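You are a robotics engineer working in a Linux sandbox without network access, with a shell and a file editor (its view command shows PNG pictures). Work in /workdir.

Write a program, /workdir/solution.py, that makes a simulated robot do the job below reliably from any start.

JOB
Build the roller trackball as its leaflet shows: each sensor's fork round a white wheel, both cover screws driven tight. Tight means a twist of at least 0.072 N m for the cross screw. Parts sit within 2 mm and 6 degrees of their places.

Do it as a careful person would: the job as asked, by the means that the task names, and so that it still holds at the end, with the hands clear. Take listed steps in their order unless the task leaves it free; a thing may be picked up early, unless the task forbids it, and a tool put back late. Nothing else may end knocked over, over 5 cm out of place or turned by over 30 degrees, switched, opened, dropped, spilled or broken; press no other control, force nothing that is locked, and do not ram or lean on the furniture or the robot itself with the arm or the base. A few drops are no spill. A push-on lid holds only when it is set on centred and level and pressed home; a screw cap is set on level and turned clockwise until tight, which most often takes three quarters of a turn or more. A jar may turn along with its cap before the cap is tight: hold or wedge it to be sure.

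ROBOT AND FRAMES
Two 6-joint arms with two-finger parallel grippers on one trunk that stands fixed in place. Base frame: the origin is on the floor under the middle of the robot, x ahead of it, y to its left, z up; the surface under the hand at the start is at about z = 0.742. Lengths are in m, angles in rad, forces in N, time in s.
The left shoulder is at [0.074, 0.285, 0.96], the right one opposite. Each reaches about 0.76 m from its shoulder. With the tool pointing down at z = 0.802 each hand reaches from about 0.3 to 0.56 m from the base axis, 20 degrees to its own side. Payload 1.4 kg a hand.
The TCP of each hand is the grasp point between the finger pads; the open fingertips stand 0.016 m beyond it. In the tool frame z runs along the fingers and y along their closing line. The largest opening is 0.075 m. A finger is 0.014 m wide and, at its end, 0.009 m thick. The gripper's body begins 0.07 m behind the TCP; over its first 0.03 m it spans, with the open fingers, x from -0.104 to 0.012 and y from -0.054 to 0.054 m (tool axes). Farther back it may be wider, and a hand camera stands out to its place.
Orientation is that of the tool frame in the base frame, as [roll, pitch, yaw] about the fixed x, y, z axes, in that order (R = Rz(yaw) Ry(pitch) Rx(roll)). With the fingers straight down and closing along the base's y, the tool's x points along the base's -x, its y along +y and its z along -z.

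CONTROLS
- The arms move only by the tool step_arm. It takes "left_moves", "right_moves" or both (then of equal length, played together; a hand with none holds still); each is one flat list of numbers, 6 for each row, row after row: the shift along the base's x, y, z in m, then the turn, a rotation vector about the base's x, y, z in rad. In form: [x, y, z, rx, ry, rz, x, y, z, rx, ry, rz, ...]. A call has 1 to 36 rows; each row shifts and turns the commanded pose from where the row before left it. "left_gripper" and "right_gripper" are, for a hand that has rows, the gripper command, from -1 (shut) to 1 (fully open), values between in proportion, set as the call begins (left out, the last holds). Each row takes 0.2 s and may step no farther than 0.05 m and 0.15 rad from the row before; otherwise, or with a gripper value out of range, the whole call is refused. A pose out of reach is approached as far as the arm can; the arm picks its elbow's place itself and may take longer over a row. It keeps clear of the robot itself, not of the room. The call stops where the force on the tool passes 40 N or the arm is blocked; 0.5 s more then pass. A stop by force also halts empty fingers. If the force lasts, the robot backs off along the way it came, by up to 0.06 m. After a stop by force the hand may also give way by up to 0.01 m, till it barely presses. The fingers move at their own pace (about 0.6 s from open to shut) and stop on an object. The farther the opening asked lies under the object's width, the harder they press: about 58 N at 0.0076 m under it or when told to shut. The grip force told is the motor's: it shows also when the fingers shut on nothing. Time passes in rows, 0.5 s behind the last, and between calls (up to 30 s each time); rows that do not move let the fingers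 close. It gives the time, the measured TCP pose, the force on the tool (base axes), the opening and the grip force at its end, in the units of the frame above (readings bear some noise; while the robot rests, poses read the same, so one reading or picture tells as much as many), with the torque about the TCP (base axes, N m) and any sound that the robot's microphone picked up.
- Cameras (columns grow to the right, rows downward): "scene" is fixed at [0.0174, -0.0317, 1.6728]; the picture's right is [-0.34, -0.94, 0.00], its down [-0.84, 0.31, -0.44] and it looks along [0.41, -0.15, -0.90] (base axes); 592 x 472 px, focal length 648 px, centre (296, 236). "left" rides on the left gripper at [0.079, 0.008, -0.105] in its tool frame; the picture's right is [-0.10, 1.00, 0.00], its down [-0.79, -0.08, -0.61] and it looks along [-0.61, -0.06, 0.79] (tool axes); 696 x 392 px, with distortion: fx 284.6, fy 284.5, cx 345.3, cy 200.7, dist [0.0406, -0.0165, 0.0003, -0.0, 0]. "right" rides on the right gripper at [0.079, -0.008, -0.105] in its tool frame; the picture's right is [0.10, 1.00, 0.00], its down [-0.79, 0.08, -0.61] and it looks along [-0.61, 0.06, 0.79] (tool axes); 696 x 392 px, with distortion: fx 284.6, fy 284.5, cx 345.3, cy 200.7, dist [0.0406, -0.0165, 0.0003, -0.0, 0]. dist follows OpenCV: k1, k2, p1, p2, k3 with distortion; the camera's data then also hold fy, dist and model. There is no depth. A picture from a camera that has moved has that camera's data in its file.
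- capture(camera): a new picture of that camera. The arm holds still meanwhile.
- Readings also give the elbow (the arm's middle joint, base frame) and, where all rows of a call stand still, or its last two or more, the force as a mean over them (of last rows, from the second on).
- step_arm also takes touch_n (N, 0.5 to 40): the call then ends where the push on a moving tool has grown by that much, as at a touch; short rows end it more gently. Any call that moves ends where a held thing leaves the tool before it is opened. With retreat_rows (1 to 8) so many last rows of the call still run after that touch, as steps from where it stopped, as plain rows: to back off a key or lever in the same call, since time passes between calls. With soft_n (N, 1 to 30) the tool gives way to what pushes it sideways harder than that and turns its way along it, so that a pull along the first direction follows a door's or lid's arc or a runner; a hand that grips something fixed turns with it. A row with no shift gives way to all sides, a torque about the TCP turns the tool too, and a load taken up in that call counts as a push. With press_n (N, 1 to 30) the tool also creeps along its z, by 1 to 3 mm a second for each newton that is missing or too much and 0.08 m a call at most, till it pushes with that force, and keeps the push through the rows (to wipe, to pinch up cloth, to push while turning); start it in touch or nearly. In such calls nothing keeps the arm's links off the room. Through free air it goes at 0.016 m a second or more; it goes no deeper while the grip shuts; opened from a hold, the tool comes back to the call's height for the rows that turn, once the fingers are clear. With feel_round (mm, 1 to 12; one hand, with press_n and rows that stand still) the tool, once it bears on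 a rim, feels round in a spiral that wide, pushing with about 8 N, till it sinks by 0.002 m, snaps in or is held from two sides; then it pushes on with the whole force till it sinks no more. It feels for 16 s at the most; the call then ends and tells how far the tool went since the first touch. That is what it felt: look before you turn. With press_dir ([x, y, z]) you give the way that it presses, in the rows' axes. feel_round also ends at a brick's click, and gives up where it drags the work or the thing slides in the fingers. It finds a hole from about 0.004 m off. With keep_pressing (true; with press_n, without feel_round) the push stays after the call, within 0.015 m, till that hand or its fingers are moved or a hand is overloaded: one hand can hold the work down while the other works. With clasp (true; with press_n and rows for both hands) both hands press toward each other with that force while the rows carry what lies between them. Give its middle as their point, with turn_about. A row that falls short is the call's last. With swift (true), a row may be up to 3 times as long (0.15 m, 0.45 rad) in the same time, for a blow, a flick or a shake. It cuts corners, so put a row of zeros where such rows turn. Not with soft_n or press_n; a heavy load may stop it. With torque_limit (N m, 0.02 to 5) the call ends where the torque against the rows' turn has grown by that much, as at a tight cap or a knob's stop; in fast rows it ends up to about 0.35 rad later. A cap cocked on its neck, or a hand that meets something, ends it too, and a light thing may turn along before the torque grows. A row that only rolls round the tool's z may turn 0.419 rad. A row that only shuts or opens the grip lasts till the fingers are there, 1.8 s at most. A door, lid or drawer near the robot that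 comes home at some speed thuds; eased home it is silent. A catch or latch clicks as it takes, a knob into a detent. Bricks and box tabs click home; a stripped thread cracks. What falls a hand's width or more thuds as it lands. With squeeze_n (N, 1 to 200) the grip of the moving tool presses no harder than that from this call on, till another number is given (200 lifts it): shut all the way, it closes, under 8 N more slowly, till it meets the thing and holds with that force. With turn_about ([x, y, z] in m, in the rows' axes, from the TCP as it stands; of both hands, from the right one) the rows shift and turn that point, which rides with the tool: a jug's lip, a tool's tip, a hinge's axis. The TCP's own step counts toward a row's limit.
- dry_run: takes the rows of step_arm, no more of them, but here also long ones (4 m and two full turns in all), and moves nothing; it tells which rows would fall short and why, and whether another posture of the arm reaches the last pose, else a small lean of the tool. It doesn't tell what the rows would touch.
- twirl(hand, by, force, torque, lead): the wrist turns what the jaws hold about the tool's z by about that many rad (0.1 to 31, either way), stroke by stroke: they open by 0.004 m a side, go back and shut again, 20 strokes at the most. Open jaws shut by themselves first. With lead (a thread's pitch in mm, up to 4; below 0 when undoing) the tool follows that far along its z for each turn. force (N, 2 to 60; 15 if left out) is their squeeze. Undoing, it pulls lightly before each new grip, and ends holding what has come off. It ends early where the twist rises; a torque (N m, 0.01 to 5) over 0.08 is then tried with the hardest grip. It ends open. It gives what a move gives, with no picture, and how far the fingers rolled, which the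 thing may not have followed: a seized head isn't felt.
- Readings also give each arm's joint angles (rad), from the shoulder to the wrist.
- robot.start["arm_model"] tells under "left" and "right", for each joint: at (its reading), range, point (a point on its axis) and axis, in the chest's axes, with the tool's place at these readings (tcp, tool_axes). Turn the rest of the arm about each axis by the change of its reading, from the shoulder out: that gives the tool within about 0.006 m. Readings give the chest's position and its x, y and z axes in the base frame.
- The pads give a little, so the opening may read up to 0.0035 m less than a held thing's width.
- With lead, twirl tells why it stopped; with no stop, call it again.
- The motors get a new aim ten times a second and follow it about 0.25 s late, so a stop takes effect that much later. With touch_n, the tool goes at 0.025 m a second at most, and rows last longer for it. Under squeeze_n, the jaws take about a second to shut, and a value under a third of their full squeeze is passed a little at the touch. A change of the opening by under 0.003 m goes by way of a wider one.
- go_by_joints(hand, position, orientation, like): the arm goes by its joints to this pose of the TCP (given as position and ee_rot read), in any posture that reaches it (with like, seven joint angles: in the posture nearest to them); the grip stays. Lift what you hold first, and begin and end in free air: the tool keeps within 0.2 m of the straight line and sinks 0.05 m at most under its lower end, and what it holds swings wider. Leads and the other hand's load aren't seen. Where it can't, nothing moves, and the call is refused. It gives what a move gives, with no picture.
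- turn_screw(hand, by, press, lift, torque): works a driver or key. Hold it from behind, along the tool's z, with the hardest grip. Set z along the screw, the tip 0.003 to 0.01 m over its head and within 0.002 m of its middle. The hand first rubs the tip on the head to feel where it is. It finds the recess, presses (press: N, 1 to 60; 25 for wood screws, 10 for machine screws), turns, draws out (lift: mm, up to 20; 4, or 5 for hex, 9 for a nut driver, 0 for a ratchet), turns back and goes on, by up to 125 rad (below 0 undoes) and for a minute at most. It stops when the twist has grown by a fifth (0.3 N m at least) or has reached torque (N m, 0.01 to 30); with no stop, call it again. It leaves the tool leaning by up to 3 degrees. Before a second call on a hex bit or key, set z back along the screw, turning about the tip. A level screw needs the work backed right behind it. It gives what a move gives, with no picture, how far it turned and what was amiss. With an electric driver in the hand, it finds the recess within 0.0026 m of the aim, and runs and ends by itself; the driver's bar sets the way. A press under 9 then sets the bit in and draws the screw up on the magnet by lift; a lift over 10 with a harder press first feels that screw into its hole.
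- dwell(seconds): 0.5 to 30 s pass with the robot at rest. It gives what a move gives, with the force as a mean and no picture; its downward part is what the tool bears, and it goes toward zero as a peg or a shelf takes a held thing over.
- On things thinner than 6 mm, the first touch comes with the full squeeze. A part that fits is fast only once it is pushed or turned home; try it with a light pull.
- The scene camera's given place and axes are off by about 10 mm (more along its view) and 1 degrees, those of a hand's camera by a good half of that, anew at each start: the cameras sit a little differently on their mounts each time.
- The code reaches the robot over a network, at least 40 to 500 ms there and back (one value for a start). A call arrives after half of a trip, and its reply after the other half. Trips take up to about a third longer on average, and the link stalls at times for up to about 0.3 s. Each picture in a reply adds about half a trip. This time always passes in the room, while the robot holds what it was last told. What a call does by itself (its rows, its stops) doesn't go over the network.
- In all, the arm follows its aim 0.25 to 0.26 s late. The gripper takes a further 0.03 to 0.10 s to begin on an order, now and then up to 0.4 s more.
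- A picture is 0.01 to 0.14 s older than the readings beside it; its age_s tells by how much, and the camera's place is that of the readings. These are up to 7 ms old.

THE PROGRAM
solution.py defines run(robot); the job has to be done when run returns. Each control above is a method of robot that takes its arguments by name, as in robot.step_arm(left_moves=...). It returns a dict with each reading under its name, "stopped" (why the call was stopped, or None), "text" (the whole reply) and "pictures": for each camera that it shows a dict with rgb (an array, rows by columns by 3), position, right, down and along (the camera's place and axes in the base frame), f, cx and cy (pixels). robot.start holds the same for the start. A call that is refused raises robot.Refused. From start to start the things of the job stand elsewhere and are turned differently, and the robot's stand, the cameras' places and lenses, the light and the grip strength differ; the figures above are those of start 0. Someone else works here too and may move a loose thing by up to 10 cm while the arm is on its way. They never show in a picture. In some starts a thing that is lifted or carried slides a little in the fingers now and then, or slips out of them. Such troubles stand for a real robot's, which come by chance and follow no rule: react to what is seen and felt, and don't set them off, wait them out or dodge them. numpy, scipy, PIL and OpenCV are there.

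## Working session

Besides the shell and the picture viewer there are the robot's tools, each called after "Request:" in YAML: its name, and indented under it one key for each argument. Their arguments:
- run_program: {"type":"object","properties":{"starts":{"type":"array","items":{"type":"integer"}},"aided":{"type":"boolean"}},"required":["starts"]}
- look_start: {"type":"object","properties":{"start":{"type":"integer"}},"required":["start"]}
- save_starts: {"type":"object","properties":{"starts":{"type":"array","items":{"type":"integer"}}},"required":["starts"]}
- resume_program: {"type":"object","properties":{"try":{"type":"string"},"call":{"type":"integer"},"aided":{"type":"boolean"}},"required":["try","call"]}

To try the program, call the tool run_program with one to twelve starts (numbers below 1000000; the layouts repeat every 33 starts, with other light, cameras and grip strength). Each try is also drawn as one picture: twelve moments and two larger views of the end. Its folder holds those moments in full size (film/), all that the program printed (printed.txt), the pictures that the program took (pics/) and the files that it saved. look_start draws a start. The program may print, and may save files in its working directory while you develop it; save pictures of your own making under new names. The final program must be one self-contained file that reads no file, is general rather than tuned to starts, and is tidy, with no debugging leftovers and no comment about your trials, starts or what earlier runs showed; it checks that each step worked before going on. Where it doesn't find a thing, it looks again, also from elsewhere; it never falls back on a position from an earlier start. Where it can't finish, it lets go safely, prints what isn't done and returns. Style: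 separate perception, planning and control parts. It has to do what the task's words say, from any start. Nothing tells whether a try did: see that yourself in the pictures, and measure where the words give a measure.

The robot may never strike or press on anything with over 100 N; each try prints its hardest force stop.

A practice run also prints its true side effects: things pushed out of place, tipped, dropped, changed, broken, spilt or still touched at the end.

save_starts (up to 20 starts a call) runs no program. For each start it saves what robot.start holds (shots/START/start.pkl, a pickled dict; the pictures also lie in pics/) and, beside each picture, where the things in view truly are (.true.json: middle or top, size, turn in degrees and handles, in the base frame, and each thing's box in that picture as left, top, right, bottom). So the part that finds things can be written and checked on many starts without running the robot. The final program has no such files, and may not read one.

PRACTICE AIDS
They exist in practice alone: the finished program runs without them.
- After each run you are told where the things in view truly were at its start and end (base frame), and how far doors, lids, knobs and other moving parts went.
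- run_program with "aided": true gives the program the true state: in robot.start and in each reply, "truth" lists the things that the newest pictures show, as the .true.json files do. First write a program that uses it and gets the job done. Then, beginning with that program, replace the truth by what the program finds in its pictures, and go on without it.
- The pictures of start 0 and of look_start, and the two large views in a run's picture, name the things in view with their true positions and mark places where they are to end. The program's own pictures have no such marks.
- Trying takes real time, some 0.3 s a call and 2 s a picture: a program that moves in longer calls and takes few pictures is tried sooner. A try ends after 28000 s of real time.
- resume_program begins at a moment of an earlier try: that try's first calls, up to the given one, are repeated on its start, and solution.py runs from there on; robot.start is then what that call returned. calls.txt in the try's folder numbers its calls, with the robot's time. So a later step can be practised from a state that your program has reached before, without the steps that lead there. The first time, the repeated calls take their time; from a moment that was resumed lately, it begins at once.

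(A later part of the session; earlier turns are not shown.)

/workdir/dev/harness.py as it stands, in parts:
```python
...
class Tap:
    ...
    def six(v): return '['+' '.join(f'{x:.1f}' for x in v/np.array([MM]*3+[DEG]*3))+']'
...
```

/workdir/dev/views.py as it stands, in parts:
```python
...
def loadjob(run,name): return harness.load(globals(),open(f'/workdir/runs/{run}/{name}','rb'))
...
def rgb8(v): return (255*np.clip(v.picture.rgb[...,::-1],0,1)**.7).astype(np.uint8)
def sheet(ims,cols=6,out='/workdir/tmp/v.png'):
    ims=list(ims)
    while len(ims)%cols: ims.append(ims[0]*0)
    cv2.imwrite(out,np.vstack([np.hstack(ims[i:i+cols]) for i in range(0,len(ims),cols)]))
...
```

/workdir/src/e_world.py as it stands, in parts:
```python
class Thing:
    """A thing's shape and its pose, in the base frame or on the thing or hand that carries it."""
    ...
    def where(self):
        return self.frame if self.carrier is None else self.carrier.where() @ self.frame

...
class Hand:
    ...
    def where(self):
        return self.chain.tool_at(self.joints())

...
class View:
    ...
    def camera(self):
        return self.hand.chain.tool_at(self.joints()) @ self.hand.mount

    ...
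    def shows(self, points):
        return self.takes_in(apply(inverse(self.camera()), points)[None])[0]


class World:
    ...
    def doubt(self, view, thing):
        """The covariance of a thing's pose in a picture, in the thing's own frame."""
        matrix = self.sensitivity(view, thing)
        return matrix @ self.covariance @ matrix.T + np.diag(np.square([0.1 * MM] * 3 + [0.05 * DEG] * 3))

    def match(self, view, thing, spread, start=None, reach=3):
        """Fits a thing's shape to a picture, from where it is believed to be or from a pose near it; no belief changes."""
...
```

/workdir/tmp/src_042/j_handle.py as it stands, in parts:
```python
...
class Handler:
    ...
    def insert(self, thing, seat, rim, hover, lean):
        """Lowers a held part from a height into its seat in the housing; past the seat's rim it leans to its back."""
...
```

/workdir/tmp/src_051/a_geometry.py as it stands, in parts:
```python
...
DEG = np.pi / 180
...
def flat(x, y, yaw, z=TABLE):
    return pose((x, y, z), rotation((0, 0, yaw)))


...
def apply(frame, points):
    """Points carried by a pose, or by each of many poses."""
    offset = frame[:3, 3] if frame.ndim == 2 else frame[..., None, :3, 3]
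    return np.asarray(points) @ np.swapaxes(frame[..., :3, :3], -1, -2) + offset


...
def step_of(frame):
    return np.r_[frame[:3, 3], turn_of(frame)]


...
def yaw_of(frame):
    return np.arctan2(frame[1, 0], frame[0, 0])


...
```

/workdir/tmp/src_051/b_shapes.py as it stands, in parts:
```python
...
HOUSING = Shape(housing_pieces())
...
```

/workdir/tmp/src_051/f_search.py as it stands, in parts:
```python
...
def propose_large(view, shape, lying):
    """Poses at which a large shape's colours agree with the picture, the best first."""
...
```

```bash
cd /workdir && cat src/g_survey.py
```

```text
def levelled(frame, lying=np.eye(4)):
    """The nearest pose at which a thing lies on the table in a given way."""
    frame = frame @ inverse(lying)
    return flat(*frame[:2, 3], yaw_of(frame)) @ lying


def resting_of(thing):
    """Of the ways in which a thing can lie, the one nearest to how it is turned."""
    lyings = [lying for lying, _ in RESTINGS.get(thing.shape, [(LYING_DRIVER if thing.shape is DRIVER else np.eye(4), 0)])]
    return max(lyings, key=lambda lying: lying[2, :3] @ thing.where()[2, :3]) if thing.shape is SENSOR else lyings[0]


def footprint(thing, margin):
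    """The chart's cells under a thing, and within a margin round it."""
    outline = np.int32(CHART.cells(apply(thing.where(), thing.shape.corners)))[::-1].T.copy()
    return cv2.dilate(cv2.fillConvexPoly(np.zeros(CHART.size, np.uint8), cv2.convexHull(outline), 1), CHART.disc(margin)) > 0


def large_patches(mask, area):
    _, labels, stats, _ = cv2.connectedComponentsWithStats(np.uint8(mask))
    return (labels > 0) & (stats[labels, cv2.CC_STAT_AREA] * CHART.cell ** 2 > area)


class Survey:
    """Finds the things of the job in views from high up, and charts whatever else is in the way."""

    PROPOSED = np.diag(np.square([5 * MM, 5 * MM, 1 * MM, 0.2 * DEG, 0.5 * DEG, 4 * DEG]))
    LEVEL = np.array([2 * MM, 2 * MM, 2 * MM, 2 * DEG, 2 * DEG, 5 * DEG])
    LEANING = np.array([4 * MM, 4 * MM, 5 * MM, 10 * DEG, 10 * DEG, 5 * DEG])

    def __init__(self, world):
        self.world, self.views = world, []
        self.heights, self.margins = np.zeros(CHART.size), np.ones(CHART.size)
        self.bare = np.zeros(CHART.size, bool)
        self.wall = -0.44

    def landmarks(self):
        """The large things that lie on the table, or should."""
        return [thing for thing in self.world.things.values() if thing.carrier is None and thing.shape in LARGE]

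    def take_in(self, views):
        """Works through a new set of views."""
        self.views = views
        groups = {hand: list(own) for hand, own in itertools.groupby(views, lambda view: view.hand)}
        for hand, own in groups.items():
            if hand.mount_spread is None:
                hand.gain = white_balance(own)
                for view in own:
                    view.picture.rebalance(hand.gain)
                    hand.calibrate(view.picture)
                    del view.open
        unseen = set(self.landmarks())
        for (least, things), (hand, own) in itertools.product(((0.62, self.landmarks()), (0.47, unseen)), groups.items()):
            if not hand.anchored:
                self.orient(own)
            for view in own if things or not hand.anchored else ():
                self.world.age(view)
                unseen -= {thing for thing in list(things if hand.anchored else self.landmarks()) if self.sight(view, thing, least)}
        for thing in set(self.landmarks()) - unseen:
            thing.lost = False
            if thing.shape is COVER:
                self.find_holes(thing, views)

    def orient(self, views):
        """Takes, as a first guess at an arm's errors, those that make its pictures agree best in colour with the things found."""
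        hand, things = views[0].hand, [thing for thing in self.landmarks() if thing in self.world.slots]
        chance, mean, spread = np.random.default_rng(0), hand.errors[:6].copy(), np.diag(Hand.LASTING ** 2)
        for _ in range(10 if things else 0):
            tries = chance.multivariate_normal(mean, spread, 500)
            merits = -0.01 * np.sum((tries / Hand.LASTING) ** 2, axis=1)
            for view in views:
                moves = view.camera() @ np.linalg.inv(hand.chain.tool_at(view.read + tries) @ hand.mount)
                merits += sum(agreement(view, thing.shape, moves @ thing.where()) for thing in things)
            best = tries[np.argsort(-merits)[:50]]
            mean, spread = best.mean(0), 1.5 * np.cov(best.T)
        hand.errors[:6] = mean

    def find_holes(self, cover, views):
        """Turns the believed cover by a right angle if the views are darker where its holes would then be."""
        around = np.array(list(itertools.product(np.arange(-3, 3.1) * MM, np.arange(-3, 3.1) * MM, [0])))

        def shade(angle):
            holes = apply(cover.where() @ turn(z=angle), np.c_[SCREW_HOLES, (23.1, 23.1)] * MM)
            shades = [view.picture.sample(view.picture.project(apply(inverse(view.camera()), hole + around * scale))[None]).mean(-1)
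                      for view in views for hole in holes[view.shows(holes)] for scale in (1, 3)]
            return np.median([near.min() / np.median(wide) for near, wide in zip(shades[::2], shades[1::2])] or [0.7])

        if shade(np.pi / 2) < shade(0):
            self.world.turn_over(cover, np.pi / 2)

    def sight(self, view, thing, least):
        """Looks for a large thing where it is believed to be, then all over the picture."""
        world, known = self.world, thing in self.world.slots
        if known:
            doubt = world.doubt(view, thing)
            if view.shows(apply(thing.where(), thing.shape.points)).mean() < 0.3 and not thing.lost:
                return False
            if np.diag(doubt)[:2].max() < (9 * MM) ** 2 and world.observe(view, thing, least=least - 0.08):
                return True
        lying = LYING_DRIVER if thing.shape is DRIVER else np.eye(4)
        trials = [Thing(thing.name, thing.shape, frame) for frame in propose_large(view, thing.shape, lying)]
        fits = [world.match(view, trial, world.doubt(view, trial) + self.PROPOSED) for trial in trials]
        if not fits:
            return False
        fit, trial = max(zip(fits, trials), key=lambda entry: entry[0].share * np.sqrt(entry[0].count))
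        for _ in range(2):
            if 0.3 < fit.share < 0.7:
                fit = max(fit, world.match(view, trial, world.doubt(view, trial) + 2 * self.PROPOSED, fit.frame, 5), key=lambda fit: fit.count)
        if fit.share < least or fit.count < 130:
            return False
        frame = view.camera() @ fit.frame
        if known and thing.shape is COVER and abs(wrap(yaw_of(frame) - yaw_of(thing.frame))) > 0.8:
            frame = frame @ turn(z=np.pi / 2 * np.round((yaw_of(thing.frame) - yaw_of(frame)) / (np.pi / 2)))
        step = step_of(inverse(thing.frame) @ frame) if known else None
        if not known or thing.lost or step @ np.linalg.solve(doubt + self.PROPOSED, step) > 25:
            thing.frame = levelled(frame, lying)
            world.set_down(thing, 0.05)
        return world.observe(view, thing, inverse(view.camera()) @ frame, least - 0.08) is not None

    def unexplained(self, view, tint=None):
        """A picture's classes of colour, without the pixels in which known things (or their pieces of a tint) show."""
        return np.where(silhouette(view.picture, self.world.bodies(view), 4, tint), np.uint8(UNSEEN), view.tints)

    def blobs(self, tint, height, areas):
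        """Places where the views agree on a blob of one colour that no known thing explains, the surest first."""
        sightings, charts = [], []
        for view in self.views:
            tints = self.unexplained(view, tint)
            sightings += propose_small(view, tints, tint, height, areas)
            charts.append(chart_of(view, tints, height))
        ranked = []
        while sightings:
            gaps = np.linalg.norm(np.array(sightings)[:, None] - sightings, axis=2)
            gaps = gaps[(gaps < 12 * MM).sum(1).argmax()]
            place = np.median(np.array(sightings)[gaps < 12 * MM], 0)
            open_views = sum(chart[CHART.cells(place)] != UNSEEN for chart in charts)
            ranked.append(((gaps < 12 * MM).sum() / (open_views + 1.5), place))
            sightings = [sighting for sighting, gap in zip(sightings, gaps) if gap > 20 * MM]
        return [place for merit, place in sorted(ranked, key=lambda entry: -entry[0]) if merit > 0.12]

    def recognise(self, views, thing, place, hints):
        """Finds a part near a place in the newest of some close views; returns whether it is not yet sure how it lies."""
        (merit, level, fit), *rivals = self.identify(views, thing, place, hints)
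        view, frame = views[-1], views[-1].camera() @ fit.frame
        if merit < 0.74:
            thing.lost = True
            return False
        confirmed = not thing.lost and are_alike(thing.shape, frame, thing.frame)
        if not confirmed:
            thing.frame = levelled(frame, RESTINGS[thing.shape][0][0]) if level else frame
            self.world.set_down(thing, level=level)
        self.world.observe(view, thing, pose(fit.frame[:3, 3], (inverse(view.camera()) @ thing.frame)[:3, :3]) if confirmed else fit.frame, 0.3)
        return not (confirmed or level or thing.shape is BALL) or any(
            rival > merit - 0.12 and not are_alike(thing.shape, other.frame, fit.frame) for rival, _, other in rivals)

    def identify(self, views, thing, place, hints):
        """The likeliest poses of a part near a place, the best first: merit, whether it lies as usual, and fit in the last view."""
        world, shape, cameras = self.world, thing.shape, np.array([view.camera() for view in views])
        charts = [np.where(silhouette(view.picture, [body for body in world.bodies(view, thing) if body[0] not in LARGE], 1),
                           np.uint8(UNSEEN), view.tints) for view in views]

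        def sketch_at(frames, reach):
            """The mean likeness near a pose for each view, and the poses at which it is found."""
            scores, frames = zip(*(likeness(view, tints, shape, inverse(camera) @ frame, reach)
                                   for view, tints, camera, frame in zip(views, charts, cameras, frames)))
            return np.mean(scores), cameras @ frames

        def best_of(tries):
            return max((sketch_at(frames, 4) for frames in tries), key=lambda entry: entry[0])[1]

        def set_on(floor, frames):
            """The poses moved along their lines of sight until the part's lowest point is at a height."""
            corners = apply(frames, shape.corners)
            sights = corners.mean(1) - cameras[:, :3, 3]
            return np.array([pose(sight * (floor - lowest) / sight[2]) for sight, lowest in zip(sights, corners[..., 2].min(1))]) @ frames

        floor, trials = world.floor_for(thing, place), []
        sketches = [(index > 0, *sketch_at([flat(*place[:2], yaw * DEG, floor) @ lying] * len(views), 70))
                    for index, (lying, yaws) in enumerate(RESTINGS[shape]) for yaw in range(0, yaws, 10)]
        for rare, _, frames in sorted(sketches, key=lambda entry: 0.06 * entry[0] - entry[1]):
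            if len(trials) < 7 and all(np.linalg.norm(gap_between(trial[2][0], frames[0])[3:]) > 0.25 for trial in trials):
                floor = world.floor_for(thing, apply(frames[-1], shape.corners).mean(0))
                level = not rare and floor < TABLE + MM
                frames = best_of(set_on(floor + height * MM, frames) for height in ((0,) if level else (0, -5, 5, 10)))
                trials.append((rare, level, best_of(frames @ turn(*frames[0, 2, :3] * yaw * DEG) for yaw in (0, -2, 2, -4, 4))))
        found = []
        for rare, level, frames in trials + [(False, False, [hint] * len(views)) for hint in hints]:
            merits, fits = zip(*(self.judge(view, tints, Thing(thing.name, shape, frame), level)
                                 for view, tints, frame in zip(views, charts, frames)))
            middles = apply(cameras @ np.array([fit.frame for fit in fits]), shape.corners).mean(1)
            discord = np.clip(np.linalg.norm(middles[0] - middles[-1]) / (80 * MM) - 0.1, 0, 0.2)
            found.append((np.mean(merits) - 0.06 * rare - discord, level, fits[-1]))
        return sorted(found, key=lambda entry: -entry[0])

    def judge(self, view, tints, trial, level):
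        """The merit, by colours and edges, of the best fit near a part's pose; and that fit."""
        spread = self.world.doubt(view, trial) + in_own_axes(trial.frame, self.LEVEL if level else self.LEANING)
        fits = [self.world.match(view, trial, spread, inverse(view.camera()) @ trial.frame, reach) for reach in (0, 3)]
        return max(((min(likeness(view, tints, trial.shape, fit.frame)[0] + 0.3 * min(fit.share, 1.1), 0.3 + 1.2 * fit.share), fit)
                    for fit in fits), key=lambda entry: entry[0])

    def chart(self):
        """Charts the bare table, how high the things may be that hide the rest of it, and the wall at its right end."""
        bare, busy = np.zeros(CHART.size, bool), np.zeros(CHART.size, bool)
        for view in self.views:
            chart = chart_of(view, self.unexplained(view), 0)
            bare |= cv2.morphologyEx(np.uint8(chart == BARE), cv2.MORPH_OPEN, CHART.disc(9 * MM)) > 0
            busy |= chart > BARE
        for thing in [thing for thing in self.world.present() if thing.carrier is None]:
            bare |= footprint(thing, 12 * MM)
        far = CHART.places(np.indices(CHART.size).transpose(1, 2, 0))[..., 0] > 0.62
        bare &= ~far | large_patches(bare, 0.01)
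        hidden = np.uint8((busy | far) & ~bare & (np.cumsum(bare, 0) > 8))
        solid = cv2.morphologyEx(hidden, cv2.MORPH_OPEN, CHART.disc(12 * MM))
        signs = large_patches(solid & far, 0.02)
        for row in range(len(signs) - 2, 0, -1):
            signs[row] |= signs[row + 1] & (solid[row] > 0)
        # The tall signs at the back lean away; anything else may have upright sides and sharp corners.
        boxes = cv2.dilate(solid & ~signs, CHART.disc(6 * MM)) & hidden
        self.margins = cv2.distanceTransform(1 - boxes, cv2.DIST_L2, 5) * CHART.cell
        depth = np.maximum(cv2.distanceTransform(solid | boxes, cv2.DIST_L2, 5), np.cumsum(signs, 0)) * CHART.cell
        self.heights = np.minimum(np.maximum(np.minimum(6 * depth, 0.04), 2.75 * depth), 0.27)
        middle = bare[slice(*CHART.cells([(0.3, 0), (0.5, 0)])[0])]
        self.bare, self.wall = bare, CHART.places((0, np.median(middle.argmax(1))))[1]
```

```bash
cd /workdir && sed -n 108,212p src/h_plan.py
```

```text
                 for yaw in round_about for pitch in pitches[:-1]]
    elif shape is SCREW:
        grips = [(pinch((0, 0, -2), 4, yaw, pitch), 9, 8, 0) for yaw in round_about for pitch in pitches]
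        grips += [(scoop(RESTINGS[shape][0][0], (0, 0, -2), 0, 40), 9, 8, 0, 0, 7.5)]
        grips += [(scoop(RESTINGS[shape][0][0], (0, 0, -2), yaw, pitch), 9, 8, 0, 1) for yaw in (0, 180) for pitch in (-12, 5, 25)]
    elif shape is DRIVER:
        grips = [(pinch((-18, 0, 0), 7, 0, pitch), 26.5, 16, 0) for pitch in (-22, -15, -8, 0)]
        grips += [(pinch((along, 0, 0), depth, yaw, pitch, tilt), width, 10, 3 + abs(along + 30) / 20, 1)
                  for along, depth, width in ((-18, 7, 26.5), (-55, 8, 32.4), (-82, 8, 32.6), (14, 5, 6.1), (45, 4, 6.1))
                  for yaw in (0, 180) for pitch in (-15, 0, 15, 30) for tilt in (0, -25, 25)]
    else:
        grips = [(spot(0, 0, 0, side) @ pinch((53.15, along, 16), 6, yaw, pitch), 5.7, 8, abs(along) / 10)
                 for side in range(0, 360, 90) for along in (-8, 0, 8) for yaw in (90, 270) for pitch in pitches[:-1]]
        grips += [(pinch((*hole, 34.5), 5.5, yaw, pitch), 14, 10, 1) for hole in SCREW_HOLES for yaw in (45, 225) for pitch in pitches[:-1]]
    grips = [Grip(frame, width * MM, (width + margin) * MM, cost, *np.multiply(more, MM)) for frame, width, margin, cost, *more in grips]
    return [grip for grip in grips
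            if shape.gap(apply(grip.frame, finger_skin(round((grip.width + grip.play) / MM + 2))), 2 * MM).min() > 0.6 * MM]


# Held aslant like this, the screwdriver points at the wrist, which then stays in place while it turns the screwdriver.
DRIVING_GRIP = Grip(spot(-50, 0, 0) @ turn(y=np.pi / 2) @ turn(z=np.pi / 2) @ turn(y=-14.2 * DEG) @ spot(2, 0, 0), 30 * MM, 52 * MM)


def symmetries_of(shape):
    """The turns of a part that make no difference to how it sits."""
    spins = [turn(x=tilt * DEG) for tilt in (-24, -12, 0, 12, 24)]
    if shape in (ENCODER, IDLER):
        return spins + [turn(z=np.pi) @ spin for spin in spins if shape is IDLER]
    return [turn(z=yaw * DEG) for yaw in range(0, 360, {BALL: 15, SCREW: 15, COVER: 180}.get(shape, 360))]


class Planner:
    """Judges poses by reach and clearance, and chooses grips and ways."""

    ROOM = 14 * MM
    HOVER = 35 * MM
    SCREW_REACH = 0.385
    PLACES = list(itertools.product(np.arange(0.26, 0.47, 0.025), np.arange(-0.385, 0.15, 0.025)))
    # The room that the fingers need round a thing on the table.
    BERTHS = {DRIVER: 24 * MM, SENSOR: 15 * MM, ENCODER: 10 * MM, IDLER: 10 * MM, SCREW: 10 * MM, BALL: 15 * MM}

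    def __init__(self, world, survey):
        self.world, self.survey = world, survey
        self.barred = []

    def clearance(self, points, skipped=None, added=()):
        """For each set of points, the least distance from the table, the things on it and the wall."""
        cloud = points.reshape(-1, 3)
        cells, levels = CHART.cells(cloud), cloud[:, 2] - TABLE
        heights = self.survey.heights[cells]
        gaps = np.min([(levels - heights) * np.where(heights > 0.04, 0.35, 1), np.maximum(self.survey.margins[cells] / 3, levels - 0.045),
                       np.minimum(cloud[:, 1] - self.survey.wall, self.ROOM)], 0)
        low = np.flatnonzero(levels < 0.09)
        for thing in [*self.world.present(), *added]:
            if not isinstance(thing.root(), Hand) and skipped not in (thing, thing.root()):
                gaps[low] = np.minimum(gaps[low], thing.shape.gap(apply(inverse(thing.where()), cloud[low]), self.ROOM))
        return gaps.reshape(points.shape[:-1]).min(-1)

    def distance_from(self, hand, points):
        """For each set of points, how far it keeps from a hand and what that holds, beyond a margin."""
        bodies = [(hand_solid(hand.name, round(hand.opening / MM)), hand.where())]
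        bodies += [(thing.shape, thing.where()) for thing in self.world.present() if thing.carrier is hand]
        gaps = np.min([shape.gap(apply(inverse(frame), points.reshape(-1, 3)), 2 * self.ROOM) for shape, frame in bodies], 0)
        return gaps.reshape(points.shape[:-1]).min(-1) - self.ROOM

    def reach_cost(self, hand, joints):
        """Grows toward the joints' limits, the robot's own stand and postures found barred; infinite beyond reach."""
        read = hand.read_of(joints)
        leeway, costs = hand.chain.leeway(read), np.full(joints.shape[:-1], np.inf)
        within = leeway > 0.03
        points = apply(hand.chain.tool_at(read[within]), np.vstack([finger_skin(75)[::40], np.vstack(body_skins(hand.name))[::2]]))
        stand = np.maximum(points[..., 0] - 0.162, points[..., 2] - 0.858).min(-1)
        costs[within] = (np.maximum(0.265 - leeway[within], 0) / 0.15) ** 2 \
            + np.where(stand > 0.006, np.clip((0.038 - stand) / 0.011, 0, 1.9) ** 2 + (np.maximum(0.015 - stand, 0) / 0.003) ** 2, np.inf)
        for posture in [posture for owner, posture in self.barred if owner is hand]:
            costs += 8 * np.exp(-(np.abs(joints - posture).max(-1) / 0.25) ** 2)
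        return costs

    def ease(self, hand, tools, lift=HOVER):
        """The cost of reaching each of some tool poses from a height above it; a stretched arm is less exact."""
        costs = 8 * (1 + tools[:, 2, 2])
        costs[(tools[:, 2, :3] @ hand_hull(hand.name).T).min(1) + tools[:, 2, 3] < TABLE - 2 * MM] = np.inf
        within = np.flatnonzero(np.isfinite(costs))
        joints = hand.chain.solve(tools[within])
        reach = self.reach_cost(hand, joints)
        near = np.isfinite(reach)
        reach[near] = np.maximum(reach[near], self.reach_cost(hand, hand.chain.solve(shift(z=lift) @ tools[within[near]])))
        stretch = np.clip(1.15 - hand.read_of(joints)[:, 2], 0, 0.4) / 0.28
        costs[within] += reach + stretch ** 2 + 0.15 * joints[:, 5] ** 2
        return costs

    def room_cost(self, hand, tool, grip, thing, added=(), rise=0.0):
        """The cost of the narrow places round a hand that takes or leaves a thing."""
        cloud = np.vstack([finger_skin(round(grip.width / MM)), hand_skin(hand.name, round(grip.opening / MM))])
        room = self.clearance(apply(tool, cloud) + rise * UP, thing, added)
        return (max(6 * MM - room, 0) / (2 * MM)) ** 2 if room > (-3 if thing.carrier is hand else -1 if grip.play else 0.5) * MM else np.inf

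    def takings(self, thing, hands=HANDS, exact=True):
        """The (cost, hand, grip) by which a thing can be taken, or the grip that holds it now."""
        if isinstance(thing.carrier, Hand):
            grip = Grip(inverse(thing.frame), thing.grip.width, thing.grip.opening, short=thing.grip.short)
            return [] if exact and thing.grip.play else [(0.0, thing.carrier, grip)]
        grips = [grip.over_table(thing.where()) for grip in grips_of(thing.shape) if not (exact and grip.play)]
        tools = thing.where() @ np.array([grip.frame for grip in grips])
        found = [(cost + grip.cost + self.room_cost(hand, tool, grip, thing), hand, grip)
```

```bash
cd /workdir && cat dev/replay.py && (time python dev/replay.py 051_start282 150) 2>&1 | tail -15 && grep -n "housing" runs/r051_start282/trace.txt | tail -50
```

```text
"""Replays the pictures of a pure run through the program (ideal arm between the pictures). usage: replay.py run last_call"""
import sys,os,json,glob;sys.path.insert(0,'/workdir/dev')
import lib,harness,time
from lib import *
g=vars(lib);run,last=sys.argv[1],int(sys.argv[2]);D=f'/workdir/runs/{run}';num=int(run.split('start')[1])
kinds=[l.split()[3] for l in open(D+'/calls.txt') if l[0].isdigit()]
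pics=sorted(glob.glob(D+'/pics/*.png'));pics=[f for f in pics if not f.split('/')[-1].startswith('000')]
caps=dict(zip([i for i,k in enumerate(kinds) if k=='capture'],pics))
def cam(d): return pose(d['position'],np.array([d['right'],d['down'],d['along']]).T)
class Robot:
    class Refused(Exception): pass
    def __init__(s): s.start=shot(num);s.at=0;s.w={n:.075 for n in HANDS};s.mount={n:inverse(pose(s.start[n+'_position'],Rotation.from_euler('xyz',s.start[n+'_ee_rot']).as_matrix()))@cam(s.start['pictures'][n]) for n in HANDS}
    def bind(s,job): s.job=job;s.read={n:a.hand.read for n,a in job.arms.items()}
    def reply(s):
        r=dict(stopped=None,time=0,text='')
        for n,a in s.job.arms.items():
            T=a.chain.tool_at(s.read[n]);r[n+'_position']=T[:3,3];r[n+'_ee_rot']=Rotation.from_matrix(T[:3,:3]).as_euler('xyz');r[n+'_width']=s.w[n]
        return r
    def step_arm(s,**k):
        for n,a in s.job.arms.items():
            if n+'_moves' in k and getattr(a,'aim',None) is not None: s.read[n]=a.aim;a.aim=None
            if n+'_gripper' in k: s.w[n]=.0375*(k[n+'_gripper']+1)
        return s.reply()
    def dry_run(s,**k):
        i=s.at
        while i<len(kinds) and kinds[i] not in('dry_run','capture'): i+=1
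        if kinds[i]=='capture': return dict(text='ok')
        s.at=i+1;return dict(text='ok' if kinds[i+1]=='step_arm' else 'row fall short (x')
    def go_by_joints(s,**k): return s.reply()
    def capture(s,camera):
        def off(j):
            e=gap_between(s.job.arms[camera].chain.tool_at(s.read[camera])@s.mount[camera],cam(json.load(open(caps[j][:-3]+'json'))));return np.linalg.norm(e[:3])+.1*np.linalg.norm(e[3:])+(camera not in caps[j])
        i=min(sorted(caps)[:3],key=lambda j:off(j)+.004*sorted(caps).index(j));s.at=max(s.at,i+1);f=caps.pop(i);tap.calls=int(f.split('/')[-1][:3])-1
        if tap.calls>=last or camera not in f: raise RuntimeError(f'end at {f} wanted {camera}')
        d=json.load(open(f[:-3]+'json'));d['rgb']=cv2.imread(f)[...,::-1];a=s.job.arms[camera]
        T=cam(d)@inverse(s.mount[camera]);T[:3,:3]=Rotation.from_matrix(T[:3,:3]).as_matrix();e=gap_between(a.chain.tool_at(s.read[camera]),T)
        if np.linalg.norm(e[:3])>8*MM: harness.say('  DIVERGES',g['six'](e))
        s.read[camera]=a.chain.solve(T);r=s.reply();a.hand.note(r);return dict(r,pictures={camera:d})
_f=Arm.follow
def follow(s,path,push=0.,opening=None): s.aim=s.hand.read_of(np.array(path[-1]));_f(s,path,push,opening)
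Arm.follow=follow
def grasp(s,grip): R.w[s.name]=grip.width-MM;s.set_jaws(None);return True
Arm.grasp=grasp
R=Robot();W=f'/workdir/runs/r{run}';os.makedirs(W,exist_ok=True);os.chdir(W);open('trace.txt','w')
tap=harness.Tap(R);job=Job(tap);R.bind(job);fits=[];harness.watch(g,tap,fits)
_t=Survey.take_in
def take_in(s,views):
    _t(s,views);harness.say('SURVEY',*[f"{t.name} {'lost' if t.lost else g['six'](step_of(t.where()))}" for t in s.landmarks()]);harness.dump(g,job,open(f'ck_s_{tap.calls}.pkl','wb'))
Survey.take_in=take_in
try:
    for i,(n,step) in enumerate(job.steps()):
        harness.dump(g,job,open(f'ck_{i}_{tap.calls}.pkl','wb'));harness.say('==',i,n)
        if not job.attempt(n,step): break
except RuntimeError as e: print(e)
harness.dump(g,job,open('end.pkl','wb'));harness.dump(g,fits,open('fits.pkl','wb'));pickle.dump(([tap.start],tap.log),open('log.pkl','wb'))
#85 place the housing: the housing is not where it was expected
#125 place the housing: cannot find the housing
end at /workdir/runs/051_start282/pics/130_left.png wanted right

real	2m24.031s
user	3m53.330s
sys	0m2.606s
13:  #6 obs housing ok 0.68 n1299 [-0.2 0.0 -8.3 0.8 -1.0 -0.1]
14:  #10 obs housing ok 0.63 n1055 [-8.1 -1.4 4.4 -0.0 0.9 0.1]
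17:  #20 obs housing ok 0.64 n1249 [-2.5 -1.7 2.0 0.1 0.3 0.0]
19:  #24 obs housing FAIL 0.51 n811 [0.2 -0.7 0.5 -0.1 0.0 0.0]
21:  #30 obs housing ok 0.72 n972 [2.5 -1.0 1.6 0.3 -0.1 0.1]
23:  #33 obs housing ok 0.72 n1257 [-1.8 1.3 -0.2 0.2 0.1 0.0]
29:SURVEY housing [305.1 -22.4 742.2 -0.0 -0.1 -111.8] cover [369.4 -171.9 741.8 -0.0 0.1 97.1] rest [531.8 26.7 742.0 -0.0 0.0 -86.5] screwdriver [349.5 121.6 755.8 0.2 3.8 -7.4]
43:== 1 place the housing
44:  take housing left tool z [-0.06, -0.16, -0.98] x [0.37, 0.91, -0.17]
48:  #59 obs housing ok 0.56 n906 [0.9 -0.4 -0.2 -0.0 -0.1 0.1]
50:  #61 obs housing ok 0.49 n751 [0.5 -1.4 -0.4 -0.2 0.0 -0.1]
54:  #75 held housing 0.52 n708 | 0.52 n708 -> [-0.6 -0.0 -0.6 0.0 -0.2 0.0]
59:  #79 held housing 0.13 n179 | 0.19 n259 -> [1.0 0.1 6.0 -0.3 -0.3 0.1]
68:  #85 obs housing FAIL 0.28 n440 [9.2 -9.4 8.6 -2.0 -1.0 1.7]
69:  #85 obs housing FAIL 0.03 n49 [-2.6 0.8 -0.0 -0.0 -0.0 0.2]
70:!! #85 place the housing: the housing is not where it was expected
71:   in place_housing > lay_down > locate
84:  #95 obs housing FAIL 0.40 n133 [10.7 0.8 3.2 0.1 -1.0 0.1]
87:  #98 obs housing FAIL 0.29 n501 [12.4 -0.1 2.5 0.1 -1.0 -0.1]
90:  #101 obs housing FAIL 0.12 n226 [3.3 -1.7 -0.4 -0.1 -0.2 -1.3]
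94:  #105 obs housing FAIL 0.34 n256 [11.3 -5.1 2.0 -0.0 -0.8 -0.3]
97:  #108 obs housing FAIL 0.28 n448 [9.3 -3.0 1.1 0.1 -0.5 0.8]
101:  #111 obs housing FAIL 0.27 n473 [9.9 -5.6 0.8 -0.1 -0.4 -0.8]
105:  #119 obs housing FAIL 0.46 n837 [10.5 -6.1 7.7 -0.7 -1.3 0.9]
108:  #122 obs housing FAIL 0.20 n315 [9.1 -3.0 3.7 -0.2 -0.8 -0.3]
111:  #125 obs housing FAIL 0.00 n0 [0.0 0.0 0.0 0.0 0.0 0.0]
113:  #95 obs housing FAIL 0.37 n117 [9.7 -1.0 2.3 0.0 -0.9 0.6]
114:  #98 obs housing FAIL 0.29 n515 [11.1 -1.0 2.7 0.1 -1.1 0.0]
115:  #101 obs housing FAIL 0.25 n458 [10.4 0.9 3.2 0.2 -1.1 -0.9]
116:  #105 obs housing FAIL 0.35 n263 [11.4 -4.7 2.4 0.0 -0.9 -0.0]
117:  #108 obs housing FAIL 0.30 n477 [10.4 -4.1 1.2 -0.1 -0.7 0.6]
118:  #111 obs housing FAIL 0.27 n466 [9.5 -4.2 1.9 -0.0 -0.6 -0.9]
119:  #119 obs housing FAIL 0.31 n553 [7.6 -3.3 5.6 -0.4 -0.9 -0.6]
120:  #122 obs housing FAIL 0.32 n504 [8.1 -3.9 5.2 -0.4 -1.0 -0.5]
121:  #125 obs housing FAIL 0.00 n0 [0.0 0.0 0.0 0.0 0.0 0.0]
122:SURVEY housing lost cover [368.9 -171.4 741.7 0.1 0.1 96.9] rest [531.4 27.0 742.2 -0.1 0.1 -86.6] screwdriver [351.2 125.4 754.0 0.3 3.7 -8.7]
123:!! #125 place the housing: cannot find the housing
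```

```bash
cd /workdir && ls runs/r051_start282/ && cat dev/views.py && grep -n "def propose_large" -A48 src/f_search.py && grep -n "def agreement" -A22 src/f_search.py
```

```text
cap
ck_0_0.pkl
ck_1_48.pkl
ck_s_125.pkl
ck_s_37.pkl
end.pkl
fits.pkl
log.pkl
trace.txt
"""Rebuild a View of a past run: v=view_at(run,call) with a job loaded from the nearest checkpoint"""
import sys;sys.path.insert(0,'/workdir/dev')
from lib import *
import harness,re
_L={}
def logof(run):
    if run not in _L:
        _L.clear();_L[run]=pickle.load(open(f'/workdir/runs/{run}/log.pkl','rb'))[1]
    return _L[run]
def loadjob(run,name): return harness.load(globals(),open(f'/workdir/runs/{run}/{name}','rb'))
def cks(run): return sorted((int(os.path.basename(f).split('_')[2][:-4]),os.path.basename(f)) for f in glob.glob(f'/workdir/runs/{run}/ck_*.pkl'))
def view_at(run,call,job):
    L=logof(run)
    last=[r for c,n,k,r in L if c<=call and 'right_position' in r][-1]
    for h in job.world.hands.values(): h.note(last)
    r=[r for c,n,k,r in L if c==call][0];(name,d),=r['pictures'].items()
    hand=job.world.hands[name];d=dict(d,rgb=cv2.imread(f'/workdir/runs/{run}/'+d['rgb'])[...,::-1])
    v=View(hand,Picture(d,hand.gain));v.call=call;v.truth=r.get('truth',[]);return v
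PAL=np.array([(0,0,0),(200,200,200),(60,60,60),(255,255,255),(255,80,0),(0,200,0),(0,0,255),(0,200,255)],np.uint8)
def crop(im,px,r=60): 
    px=np.clip(np.rint(px).astype(int),0,[695,391]);return cv2.copyMakeBorder(im,r,r,r,r,0)[px[1]:px[1]+2*r,px[0]:px[0]+2*r]
def rgb8(v): return (255*np.clip(v.picture.rgb[...,::-1],0,1)**.7).astype(np.uint8)
def sheet(ims,cols=6,out='/workdir/tmp/v.png'):
    ims=list(ims)
    while len(ims)%cols: ims.append(ims[0]*0)
    cv2.imwrite(out,np.vstack([np.hstack(ims[i:i+cols]) for i in range(0,len(ims),cols)]))
def idents(run):
    return [(int(l.split()[0][1:]),np.array([float(x) for x in re.search(r'\[(.*)\]',l).group(1).split()])*MM,float(l.split()[-2])) for l in open(f'/workdir/runs/{run}/trace.txt') if ' identify ' in l]
125:def propose_large(view, shape, lying):
126-    """Poses at which a large shape's colours agree with the picture, the best first."""
127-    points, expected, weights = sketch(shape)
128-    chart = chart_of(view, view.tints, apply(lying, points)[:, 2].mean())
129-    layers = {tint: cv2.blur(np.float32(AGREEMENT[tint, chart]), (3, 3))[::2, ::2] for tint in set(expected)}
130-    half = int(np.linalg.norm(points[:, :2], axis=1).max() / (2 * CHART.cell)) + 1
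131-    yaws, scores = np.arange(0, 360, 7.5) * DEG, []
132-    for yaw in yaws:
133-        cells = np.rint(apply(turn(z=yaw), points)[:, :2] / (2 * CHART.cell)).astype(int) + half
134-        scores.append(0)
135-        for tint, layer in layers.items():
136-            kernel = np.zeros((2 * half + 1,) * 2, np.float32)
137-            np.add.at(kernel, tuple(cells[expected == tint].T), weights[expected == tint])
138-            scores[-1] = scores[-1] + cv2.filter2D(layer, -1, kernel, borderType=cv2.BORDER_CONSTANT)
139-    scores, found = np.array(scores), []
140-    floor = max(0.42, 0.75 * scores.max())
141-    while len(found) < 4 and scores.max() > floor:
142-        index, row, column = np.unravel_index(scores.argmax(), scores.shape)
143-        scores[np.abs(wrap(yaws - yaws[index])) < 0.7, max(row - 10, 0):row + 11, max(column - 10, 0):column + 11] = 0
144-        frame = flat(*CHART.places((2 * row, 2 * column)), yaws[index])
145-        for step in (5, 5, 2.5, 2.5):
146-            tries = [frame @ spot(x, y, 0, 0.7 * yaw) for x, y, yaw in itertools.product((0, -step, step), repeat=3)]
147-            frame = tries[agreement(view, shape, np.array(tries) @ lying).argmax()]
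148-        found.append(frame @ lying)
149-    return found
150-
151-
152-def propose_small(view, tints, tint, height, areas):
153-    """Places, at a height over the table, of the blobs of one colour and of a fitting area."""
154-    _, _, stats, middles = cv2.connectedComponentsWithStats(cv2.dilate(np.uint8(tints == tint), np.ones((2, 2))))
155-    camera, found = view.camera(), []
156-    for (_, _, width, tall, area), middle in zip(stats[1:], middles[1:]):
157-        local = view.picture.rays(middle - 0.5)[0]
158-        ray = camera[:3, :3] @ local
159-        reach = (TABLE + height - camera[2, 3]) / min(ray[2], -1e-3)
160-        size = area * (reach / view.picture.focal[0]) ** 2 * local[2] ** 3
161-        if ray[2] < -0.42 and areas[0] < size / MM ** 2 < areas[1] and area > 0.3 * max(width, tall) ** 2:
162-            found.append(camera[:3, 3] + reach * ray)
163-    return found
164-
165-
166-
167-
168-def portrait(picture, shape, frame):
169-    """How a shape, at a pose in the camera's frame, should look: a patch's corner, its classes of colour and their weights."""
170-    corners = np.clip(picture.project(apply(frame, shape.corners)), -50, 750)
171-    corner = corners.min(0).astype(int) - 5
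172-    size = corners.max(0).astype(int) + 7 - corner
173-    rays = picture.rays(np.indices(size).T + corner)
117:def agreement(view, shape, frames):
118-    """How well a picture's colours agree with a shape at each of some poses."""
119-    points, expected, weights = sketch(shape)
120-    local = apply(inverse(view.camera()) @ np.array(frames), points)
121-    seen = cv2.remap(view.tints, view.picture.project(local).astype(np.float32), None, cv2.INTER_NEAREST)
122-    return AGREEMENT[expected, seen] @ weights
123-
124-
125-def propose_large(view, shape, lying):
126-    """Poses at which a large shape's colours agree with the picture, the best first."""
127-    points, expected, weights = sketch(shape)
128-    chart = chart_of(view, view.tints, apply(lying, points)[:, 2].mean())
129-    layers = {tint: cv2.blur(np.float32(AGREEMENT[tint, chart]), (3, 3))[::2, ::2] for tint in set(expected)}
130-    half = int(np.linalg.norm(points[:, :2], axis=1).max() / (2 * CHART.cell)) + 1
131-    yaws, scores = np.arange(0, 360, 7.5) * DEG, []
132-    for yaw in yaws:
133-        cells = np.rint(apply(turn(z=yaw), points)[:, :2] / (2 * CHART.cell)).astype(int) + half
134-        scores.append(0)
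135-        for tint, layer in layers.items():
136-            kernel = np.zeros((2 * half + 1,) * 2, np.float32)
137-            np.add.at(kernel, tuple(cells[expected == tint].T), weights[expected == tint])
138-            scores[-1] = scores[-1] + cv2.filter2D(layer, -1, kernel, borderType=cv2.BORDER_CONSTANT)
139-    scores, found = np.array(scores), []
```

```bash
cd /workdir && sed -n 95,291p src/e_world.py
```

```text
            spread = adjoint(self.mount) @ np.diag(np.square([4e-3, 4e-3, 10e-3, 0.01, 0.01, 0.01])) @ adjoint(self.mount).T
            starts = [(depth, 30) for depth in range(-18, 19, 6)]
        fit = max((refit(picture, self.shape(), guess, spread, (), -guess[:3, 2], reach, shift(z=depth * MM) @ guess)
                   for depth, reach in starts), key=lambda fit: fit.share)
        if fit.share > 0.52:
            self.mount = inverse(fit.frame)
            self.mount_spread = np.linalg.inv(np.linalg.inv(spread) + 0.5 * fit.information)


class View:
    """A picture together with the hand that took it and the readings of that moment."""

    def __init__(self, hand, picture):
        self.hand, self.picture = hand, picture
        self.read, self.jaws, self.seen = hand.read, hand.shape(), set()

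    def open(self):
        return open_pixels(self)

    def tints(self):
        return tints_of(self)

    def joints(self):
        return self.hand.true_of(self.read)

    def camera(self):
        return self.hand.chain.tool_at(self.joints()) @ self.hand.mount

    def takes_in(self, points):
        """Which of some rows of points, in the camera's frame, lie in the picture and not behind the hand's own fingers."""
        pixels = self.picture.project(points).astype(np.float32)
        return (cv2.remap(self.open, pixels, None, cv2.INTER_NEAREST) > 0) & (points[..., 2] > 0.02)

    def shows(self, points):
        return self.takes_in(apply(inverse(self.camera()), points)[None])[0]


class World:
    """What the program believes: a Kalman filter over the arms' errors and the things on the table and in the hands."""

    LYING = np.array([0, 0, 0.2 * MM, 0.1 * DEG, 0.1 * DEG, 0])
    LEANING = np.array([0, 0, 5 * MM, 6 * DEG, 6 * DEG, 0])

    def __init__(self, start):
        self.hands = {name: Hand(name, start) for name in HANDS}
        self.things = {}
        self.slots = {}
        self.covariance = np.zeros((0, 0))
        for hand in self.hands.values():
            self.enrol(hand, np.r_[Hand.LASTING, Hand.GROWING, Hand.PASSING])

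    def enrol(self, owner, spread):
        """Starts afresh the filter's estimate of a hand or a thing, from deviations or a covariance."""
        if owner not in self.slots:
            self.slots[owner] = np.arange(len(spread)) + len(self.covariance)
            self.covariance = np.pad(self.covariance, (0, len(spread)))
        slot = self.slots[owner]
        self.covariance[slot], self.covariance[:, slot] = 0, 0
        self.covariance[np.ix_(slot, slot)] = spread if np.ndim(spread) == 2 else np.diag(np.square(spread))

    def time(self):
        return max(hand.time for hand in self.hands.values())

    def present(self):
        """The things whose places are known."""
        return [thing for thing in self.things.values() if not thing.lost and not thing.root().lost]

    def floor_for(self, thing, place):
        """About how high the table, or what lies on it, would bear a thing at a place."""
        eye, across = np.r_[place[:2], TABLE + 1], np.linspace(-0.4, 0.4, 5) * np.ptp(thing.shape.corners, axis=0).max()
        rays = unit(np.array([(x, y, -1) for x in across for y in across]))
        depths = [other.shape.cast(apply(inverse(other.where()), eye), rays @ other.where()[:3, :3])[0]
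                  for other in self.present() if other.carrier is None and other.shape in LARGE and other is not thing]
        return eye[2] - np.percentile(np.min([np.ones(len(rays)), *depths], 0), 35)

    def other(self, hand):
        return next(other for other in self.hands.values() if other is not hand)

    def set_down(self, thing, slack=5 * MM, level=True):
        """Takes a thing as lying about where it is believed to be, level on the table or in some way on other things."""
        thing.hand_over(None)
        thing.lost = False
        spread = np.hypot(self.LYING if level else self.LEANING, [slack, slack, 0, 0, 0, slack * 10])
        self.enrol(thing, in_own_axes(thing.frame, spread))
        if thing.shape is DRIVER:
            self.loosen(thing, [0, 0, 1.5 * MM, 0, 2 * DEG, 0])
        if thing.shape is BALL:
            self.loosen(thing, [0, 0, 3 * MM, 0, 0, 0])

    def loosen(self, thing, spread):
        slot = self.slots[thing]
        self.covariance[slot, slot] += np.square(spread)

    def turn_over(self, thing, angle):
        """Turns the frame of a thing on the table about its upright axis, and its uncertainty with it."""
        slot, back = self.slots[thing], adjoint(turn(z=-angle))
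        thing.frame = thing.frame @ turn(z=angle)
        self.covariance[slot] = back @ self.covariance[slot]
        self.covariance[:, slot] = self.covariance[:, slot] @ back.T

    def age(self, view):
        """The passing part of an arm's errors fades as the arm moves on."""
        hand, slot = view.hand, self.slots[view.hand][12:]
        keep = np.exp(-np.abs(view.read - hand.last_seen).max() / 0.7 - 0.015)
        hand.last_seen = view.read
        hand.errors[12:] *= keep
        self.covariance[slot] *= keep
        self.covariance[:, slot] *= keep
        self.covariance[slot, slot] += (1 - keep ** 2) * Hand.PASSING ** 2

    def bodies(self, view, without=None):
        """Everything that may hide an edge, in the camera's frame."""
        back = inverse(view.camera())
        bodies = [(thing.shape, back @ thing.where()) for thing in self.present() if without is None or thing.name != without.name]
        other = self.other(view.hand)
        return bodies + [(other.shape(), back @ other.where()), (view.jaws, inverse(view.hand.mount))]

    def sensitivity(self, view, thing):
        """How the thing's pose in the picture changes with each entry of the filter."""
        matrix = np.zeros((6, len(self.covariance)))
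        if thing in self.slots:
            matrix[:, self.slots[thing]] = np.eye(6)
        if isinstance(thing.carrier, Hand):
            matrix[:, self.slots[thing.carrier]] = thing.carrier.sensitivity(thing.carrier.read, thing.where())
        matrix[:, self.slots[view.hand]] -= view.hand.sensitivity(view.read, thing.where())
        return matrix

    def doubt(self, view, thing):
        """The covariance of a thing's pose in a picture, in the thing's own frame."""
        matrix = self.sensitivity(view, thing)
        return matrix @ self.covariance @ matrix.T + np.diag(np.square([0.1 * MM] * 3 + [0.05 * DEG] * 3))

    def match(self, view, thing, spread, start=None, reach=3):
        """Fits a thing's shape to a picture, from where it is believed to be or from a pose near it; no belief changes."""
        back = inverse(view.camera())
        guess = back @ thing.where()
        if start is None:
            doubt = np.sqrt(np.diag(spread)[:3].max()) if np.ndim(spread) == 2 else max(spread[:3])
            reach = int(np.clip(2.5 * doubt * view.picture.focal[0] / np.linalg.norm(guess[:3, 3]), 3, 16))
        return refit(view.picture, thing.shape, guess, spread, self.bodies(view, thing), back[:3, 2], reach, start)

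    def search(self, view, thing, spread, reach=3):
        """The best of the fits from starts that are spread out in the ways in which a thing's pose is most in doubt."""
        size = np.repeat([1, np.ptp(thing.shape.corners, axis=0).max() / 3], 3)
        values, vectors = np.linalg.eigh(spread * np.outer(size, size))
        steps = [share * np.sqrt(values[k]) * vectors[:, k] / size for k in (3, 4, 5) for share in (-1.2, -0.6, 0.6, 1.2)]
        starts = [None] + [inverse(view.camera()) @ thing.where() @ nudge(step) for step in steps]
        return max((self.match(view, thing, spread, start, reach) for start in starts), key=lambda fit: fit.count)

    def observe(self, view, thing, start=None, least=0.45, plenty=np.inf):
        """Updates the filter from a thing if the picture shows the least share of its edges, or plenty just where expected."""
        matrix, spread = self.sensitivity(view, thing), self.doubt(view, thing)
        fit = self.match(view, thing, spread, start, 0)
        step = step_of(inverse(thing.where()) @ view.camera() @ fit.frame)
        if fit.share < (0.25 if fit.count > plenty and np.linalg.norm(step[:3]) < 4 * MM else least) or fit.count < 15:
            return None
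        precision = np.linalg.inv(spread)
        gain = self.covariance @ matrix.T @ precision
        change = gain @ step
        self.covariance -= gain @ (spread - np.linalg.inv(precision + fit.information)) @ gain.T
        for owner, slot in self.slots.items():
            if not isinstance(getattr(owner, "carrier", None), Thing):
                owner.correct(change[slot])
        view.seen.add(thing)
        view.hand.anchored = True
        return fit

    def seek(self, view, thing):
        """Observes a thing that has to be in the picture; where it shows poorly, the arm may be farther off than was thought."""
        near, known = self.match(view, thing, self.doubt(view, thing)), self.covariance.copy()
        if near.share < 0.4 and thing.shape in LARGE:
            self.loosen(view.hand, np.r_[np.zeros(12), 3 * Hand.PASSING])
            far = self.search(view, thing, self.doubt(view, thing), reach=8)
            if far.count > max(1.5 * near.count, 250) and self.observe(view, thing, far.frame, least=0.4):
                return
            self.covariance = known
        self.observe(view, thing, near.frame, least=0.4, plenty=120)

    def cross_check(self, view, thing):
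        """Finds, from the side, how far a held thing is from the camera of the hand that holds it."""
        guess, doubt = inverse(view.camera()) @ thing.where(), self.doubt(view, thing)
        sight = unit((inverse(thing.frame) @ thing.carrier.mount)[:3, 3])
        depths = (0, -2, 2, -4, 4) if sight @ doubt[:3, :3] @ sight > MM ** 2 else (0,)
        fit = max((self.match(view, thing, doubt, guess @ pose(sight * depth * MM)) for depth in depths), key=lambda fit: fit.count)
        return self.observe(view, thing, fit.frame, 0.33)

    def inspect(self, view, thing, spread, least=0.33):
        """Updates a thing's pose on its carrier; returns its fit if the picture shows it."""
        fit = self.match(view, thing, spread)
        if fit.share < least or fit.count < 10:
            return None
        thing.frame = inverse(thing.carrier.where()) @ view.camera() @ fit.frame
        return fit
```

```bash
cd /workdir && cat > tmp/t126.py <<'EOF'
import sys;sys.path.insert(0,'/workdir/dev')
from views import *
job=loadjob('r051_start282','ck_s_125.pkl')
w,s=job.world,job.survey;h=w.things['housing']
print('belief',six(step_of(h.where())),np.degrees(yaw_of(h.where())), 'lost',h.lost, len(s.views))
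true=flat(0.368,-0.050,-6*DEG)
ims=[]
for v in s.views:
    if v.shows(apply(true,HOUSING.points)).mean()<0.3: continue
    props=propose_large(v,HOUSING,np.eye(4))
    out=[]
    for f in props:
        t=Thing('housing',HOUSING,f);fit=w.match(v,t,w.doubt(v,t)+s.PROPOSED);F=v.camera()@fit.frame
        out.append(f"({f[0,3]*1e3:.0f},{f[1,3]*1e3:.0f},{np.degrees(yaw_of(f)):.0f})->({F[0,3]*1e3:.0f},{F[1,3]*1e3:.0f},{F[2,3]*1e3:.0f},{np.degrees(yaw_of(F)):.0f}) {fit.share:.2f} n{fit.count}")
    print(v.hand.name,*out)
    im=rgb8(v).copy()
    ims.append(im)
sheet(ims[:6],2)
EOF
python tmp/t126.py; ls runs/051_start282 runs/051_start282/film
```

```text
runs/051_start282:
calls.txt
film
film.png
pics
printed.txt
solution.py

runs/051_start282/film:
00_0s.png
01_26s.png
02_83s.png
03_135s.png
04_176s.png
05_224s.png
06_307s.png
07_423s.png
08_532s.png
09_795s.png
10_1005s.png
11_1236s.pngTraceback (most recent call last):
  File "/workdir/tmp/t126.py", line 5, in <module>
    print('belief',six(step_of(h.where())),np.degrees(yaw_of(h.where())), 'lost',h.lost, len(s.views))
                   ^^^
NameError: name 'six' is not defined
```

```bash
cd /workdir && sed -i "s/^job=loadjob/six=lambda e:np.round(np.r_[e[:3]*1e3,np.degrees(e[3:])],1)\njob=loadjob/" tmp/t126.py && python tmp/t126.py; cat runs/051_start282/printed.txt | head -40
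```

```text
belief [350.  -40.  742.    0.    0.   -6.8] -6.776318118189522 lost True 9
place the housing: the housing is not where it was expected
fit the encoder rollers: the housing is not where it was expected
fit the encoder rollers: the housing is not where it was expected
fit the encoder rollers: the housing is not where it was expected
fit the encoder rollers: the housing is not where it was expected
fit the encoder rollers: the housing is not where it was expected
fit the encoder rollers: the housing is not where it was expected
fit the encoder rollers: the housing is not where it was expected
fit the encoder rollers: stopped in row 10 (left hand): the held thing left the tool; the commanded pose is now the measured one
fit the encoder rollers: cannot find the encoder roller 1
fit the encoder rollers: cannot find the encoder roller 1
Not done: fit the encoder rollers; fit the idler roller; fit the sensors; set the ball in; put the cover on; put the screws in; drive the screws tight; put the screwdriver back; take the hands clear.Traceback (most recent call last):
  File "/workdir/tmp/t126.py", line 10, in <module>
    if v.shows(apply(true,HOUSING.points)).mean()<0.3: continue
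       ^^^^^^^
AttributeError: 'NoneType' object has no attribute 'shows'
```

```bash
cd /workdir && sed -i "s/^for v in s.views:/for v in [view_at('r051_start282',c,job) for c in (95,98,101,105,108,111,119,122)]:/" tmp/t126.py && python tmp/t126.py; grep -n "housing" runs/051_start282/film.png >/dev/null; ls shots/282/ shots/282/pics
```

```text
belief [350.  -40.  742.    0.    0.   -6.8] -6.776318118189522 lost True 9
right (361,-40,-9)->(361,-44,741,-7) 0.29 n497.34438792041806 (361,-53,176)->(361,-49,744,175) 0.21 n316.97639913690523 (361,-52,-94)->(363,-49,743,-94) 0.22 n368.3471744179251 (361,-53,86)->(361,-51,743,85) 0.23 n342.82572703930293
right (361,-38,-8)->(361,-35,743,-9) 0.28 n521.4929731974214 (361,-35,173)->(361,-34,744,171) 0.27 n474.70684181305023 (361,-48,-97)->(363,-34,746,-95) 0.31 n575.2994559871261 (360,-50,85)->(362,-51,743,85) 0.23 n366.9440949555054
right (364,-47,-4)->(362,-48,745,-4) 0.38 n292.27610727242734 (364,-32,175)->(365,-43,738,175) 0.20 n176.7438091895423 (376,-48,86)->(369,-48,739,85) 0.22 n136.2445563408871 (364,-47,-94)->(363,-45,743,-94) 0.22 n180.31372244425268
right (361,-45,-7)->(360,-45,743,-6) 0.29 n464.82308823372534 (361,-50,-94)->(360,-48,741,-96) 0.22 n340.0515867692742 (361,-48,175)->(360,-48,741,174) 0.22 n346.30237625984273 (361,-50,83)->(360,-45,742,84) 0.21 n314.078862038069
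right (361,-45,-4)->(361,-44,742,-5) 0.32 n556.0633072907904 (364,-48,-92)->(362,-45,742,-92) 0.19 n334.3646142020063 (361,-50,176)->(361,-49,741,175) 0.21 n388.068651993815 (364,-47,85)->(361,-44,741,85) 0.24 n399.9414737800262
left (358,-46,-2)->(359,-50,746,-5) 0.45 n815.412630557551 (358,-43,178)->(359,-48,746,175) 0.28 n546.3009810693003 (358,-43,90)->(359,-49,746,86) 0.30 n560.7970332426589 (358,-43,-90)->(361,-49,746,-91) 0.28 n525.0532169267785
left (358,-46,-4)->(359,-51,746,-5) 0.34 n522.2027310995115 (359,-41,176)->(360,-45,742,176) 0.17 n285.96762159864437 (358,-46,86)->(359,-48,744,85) 0.23 n381.5998715701888 (359,-41,-94)->(359,-48,745,-95) 0.24 n394.106455344309
shots/282/:
pics
start.pkl

shots/282/pics:
000_left.json
000_left.png
000_left.true.json
000_right.json
000_right.png
000_right.true.json
000_scene.json
000_scene.png
000_scene.true.json
```

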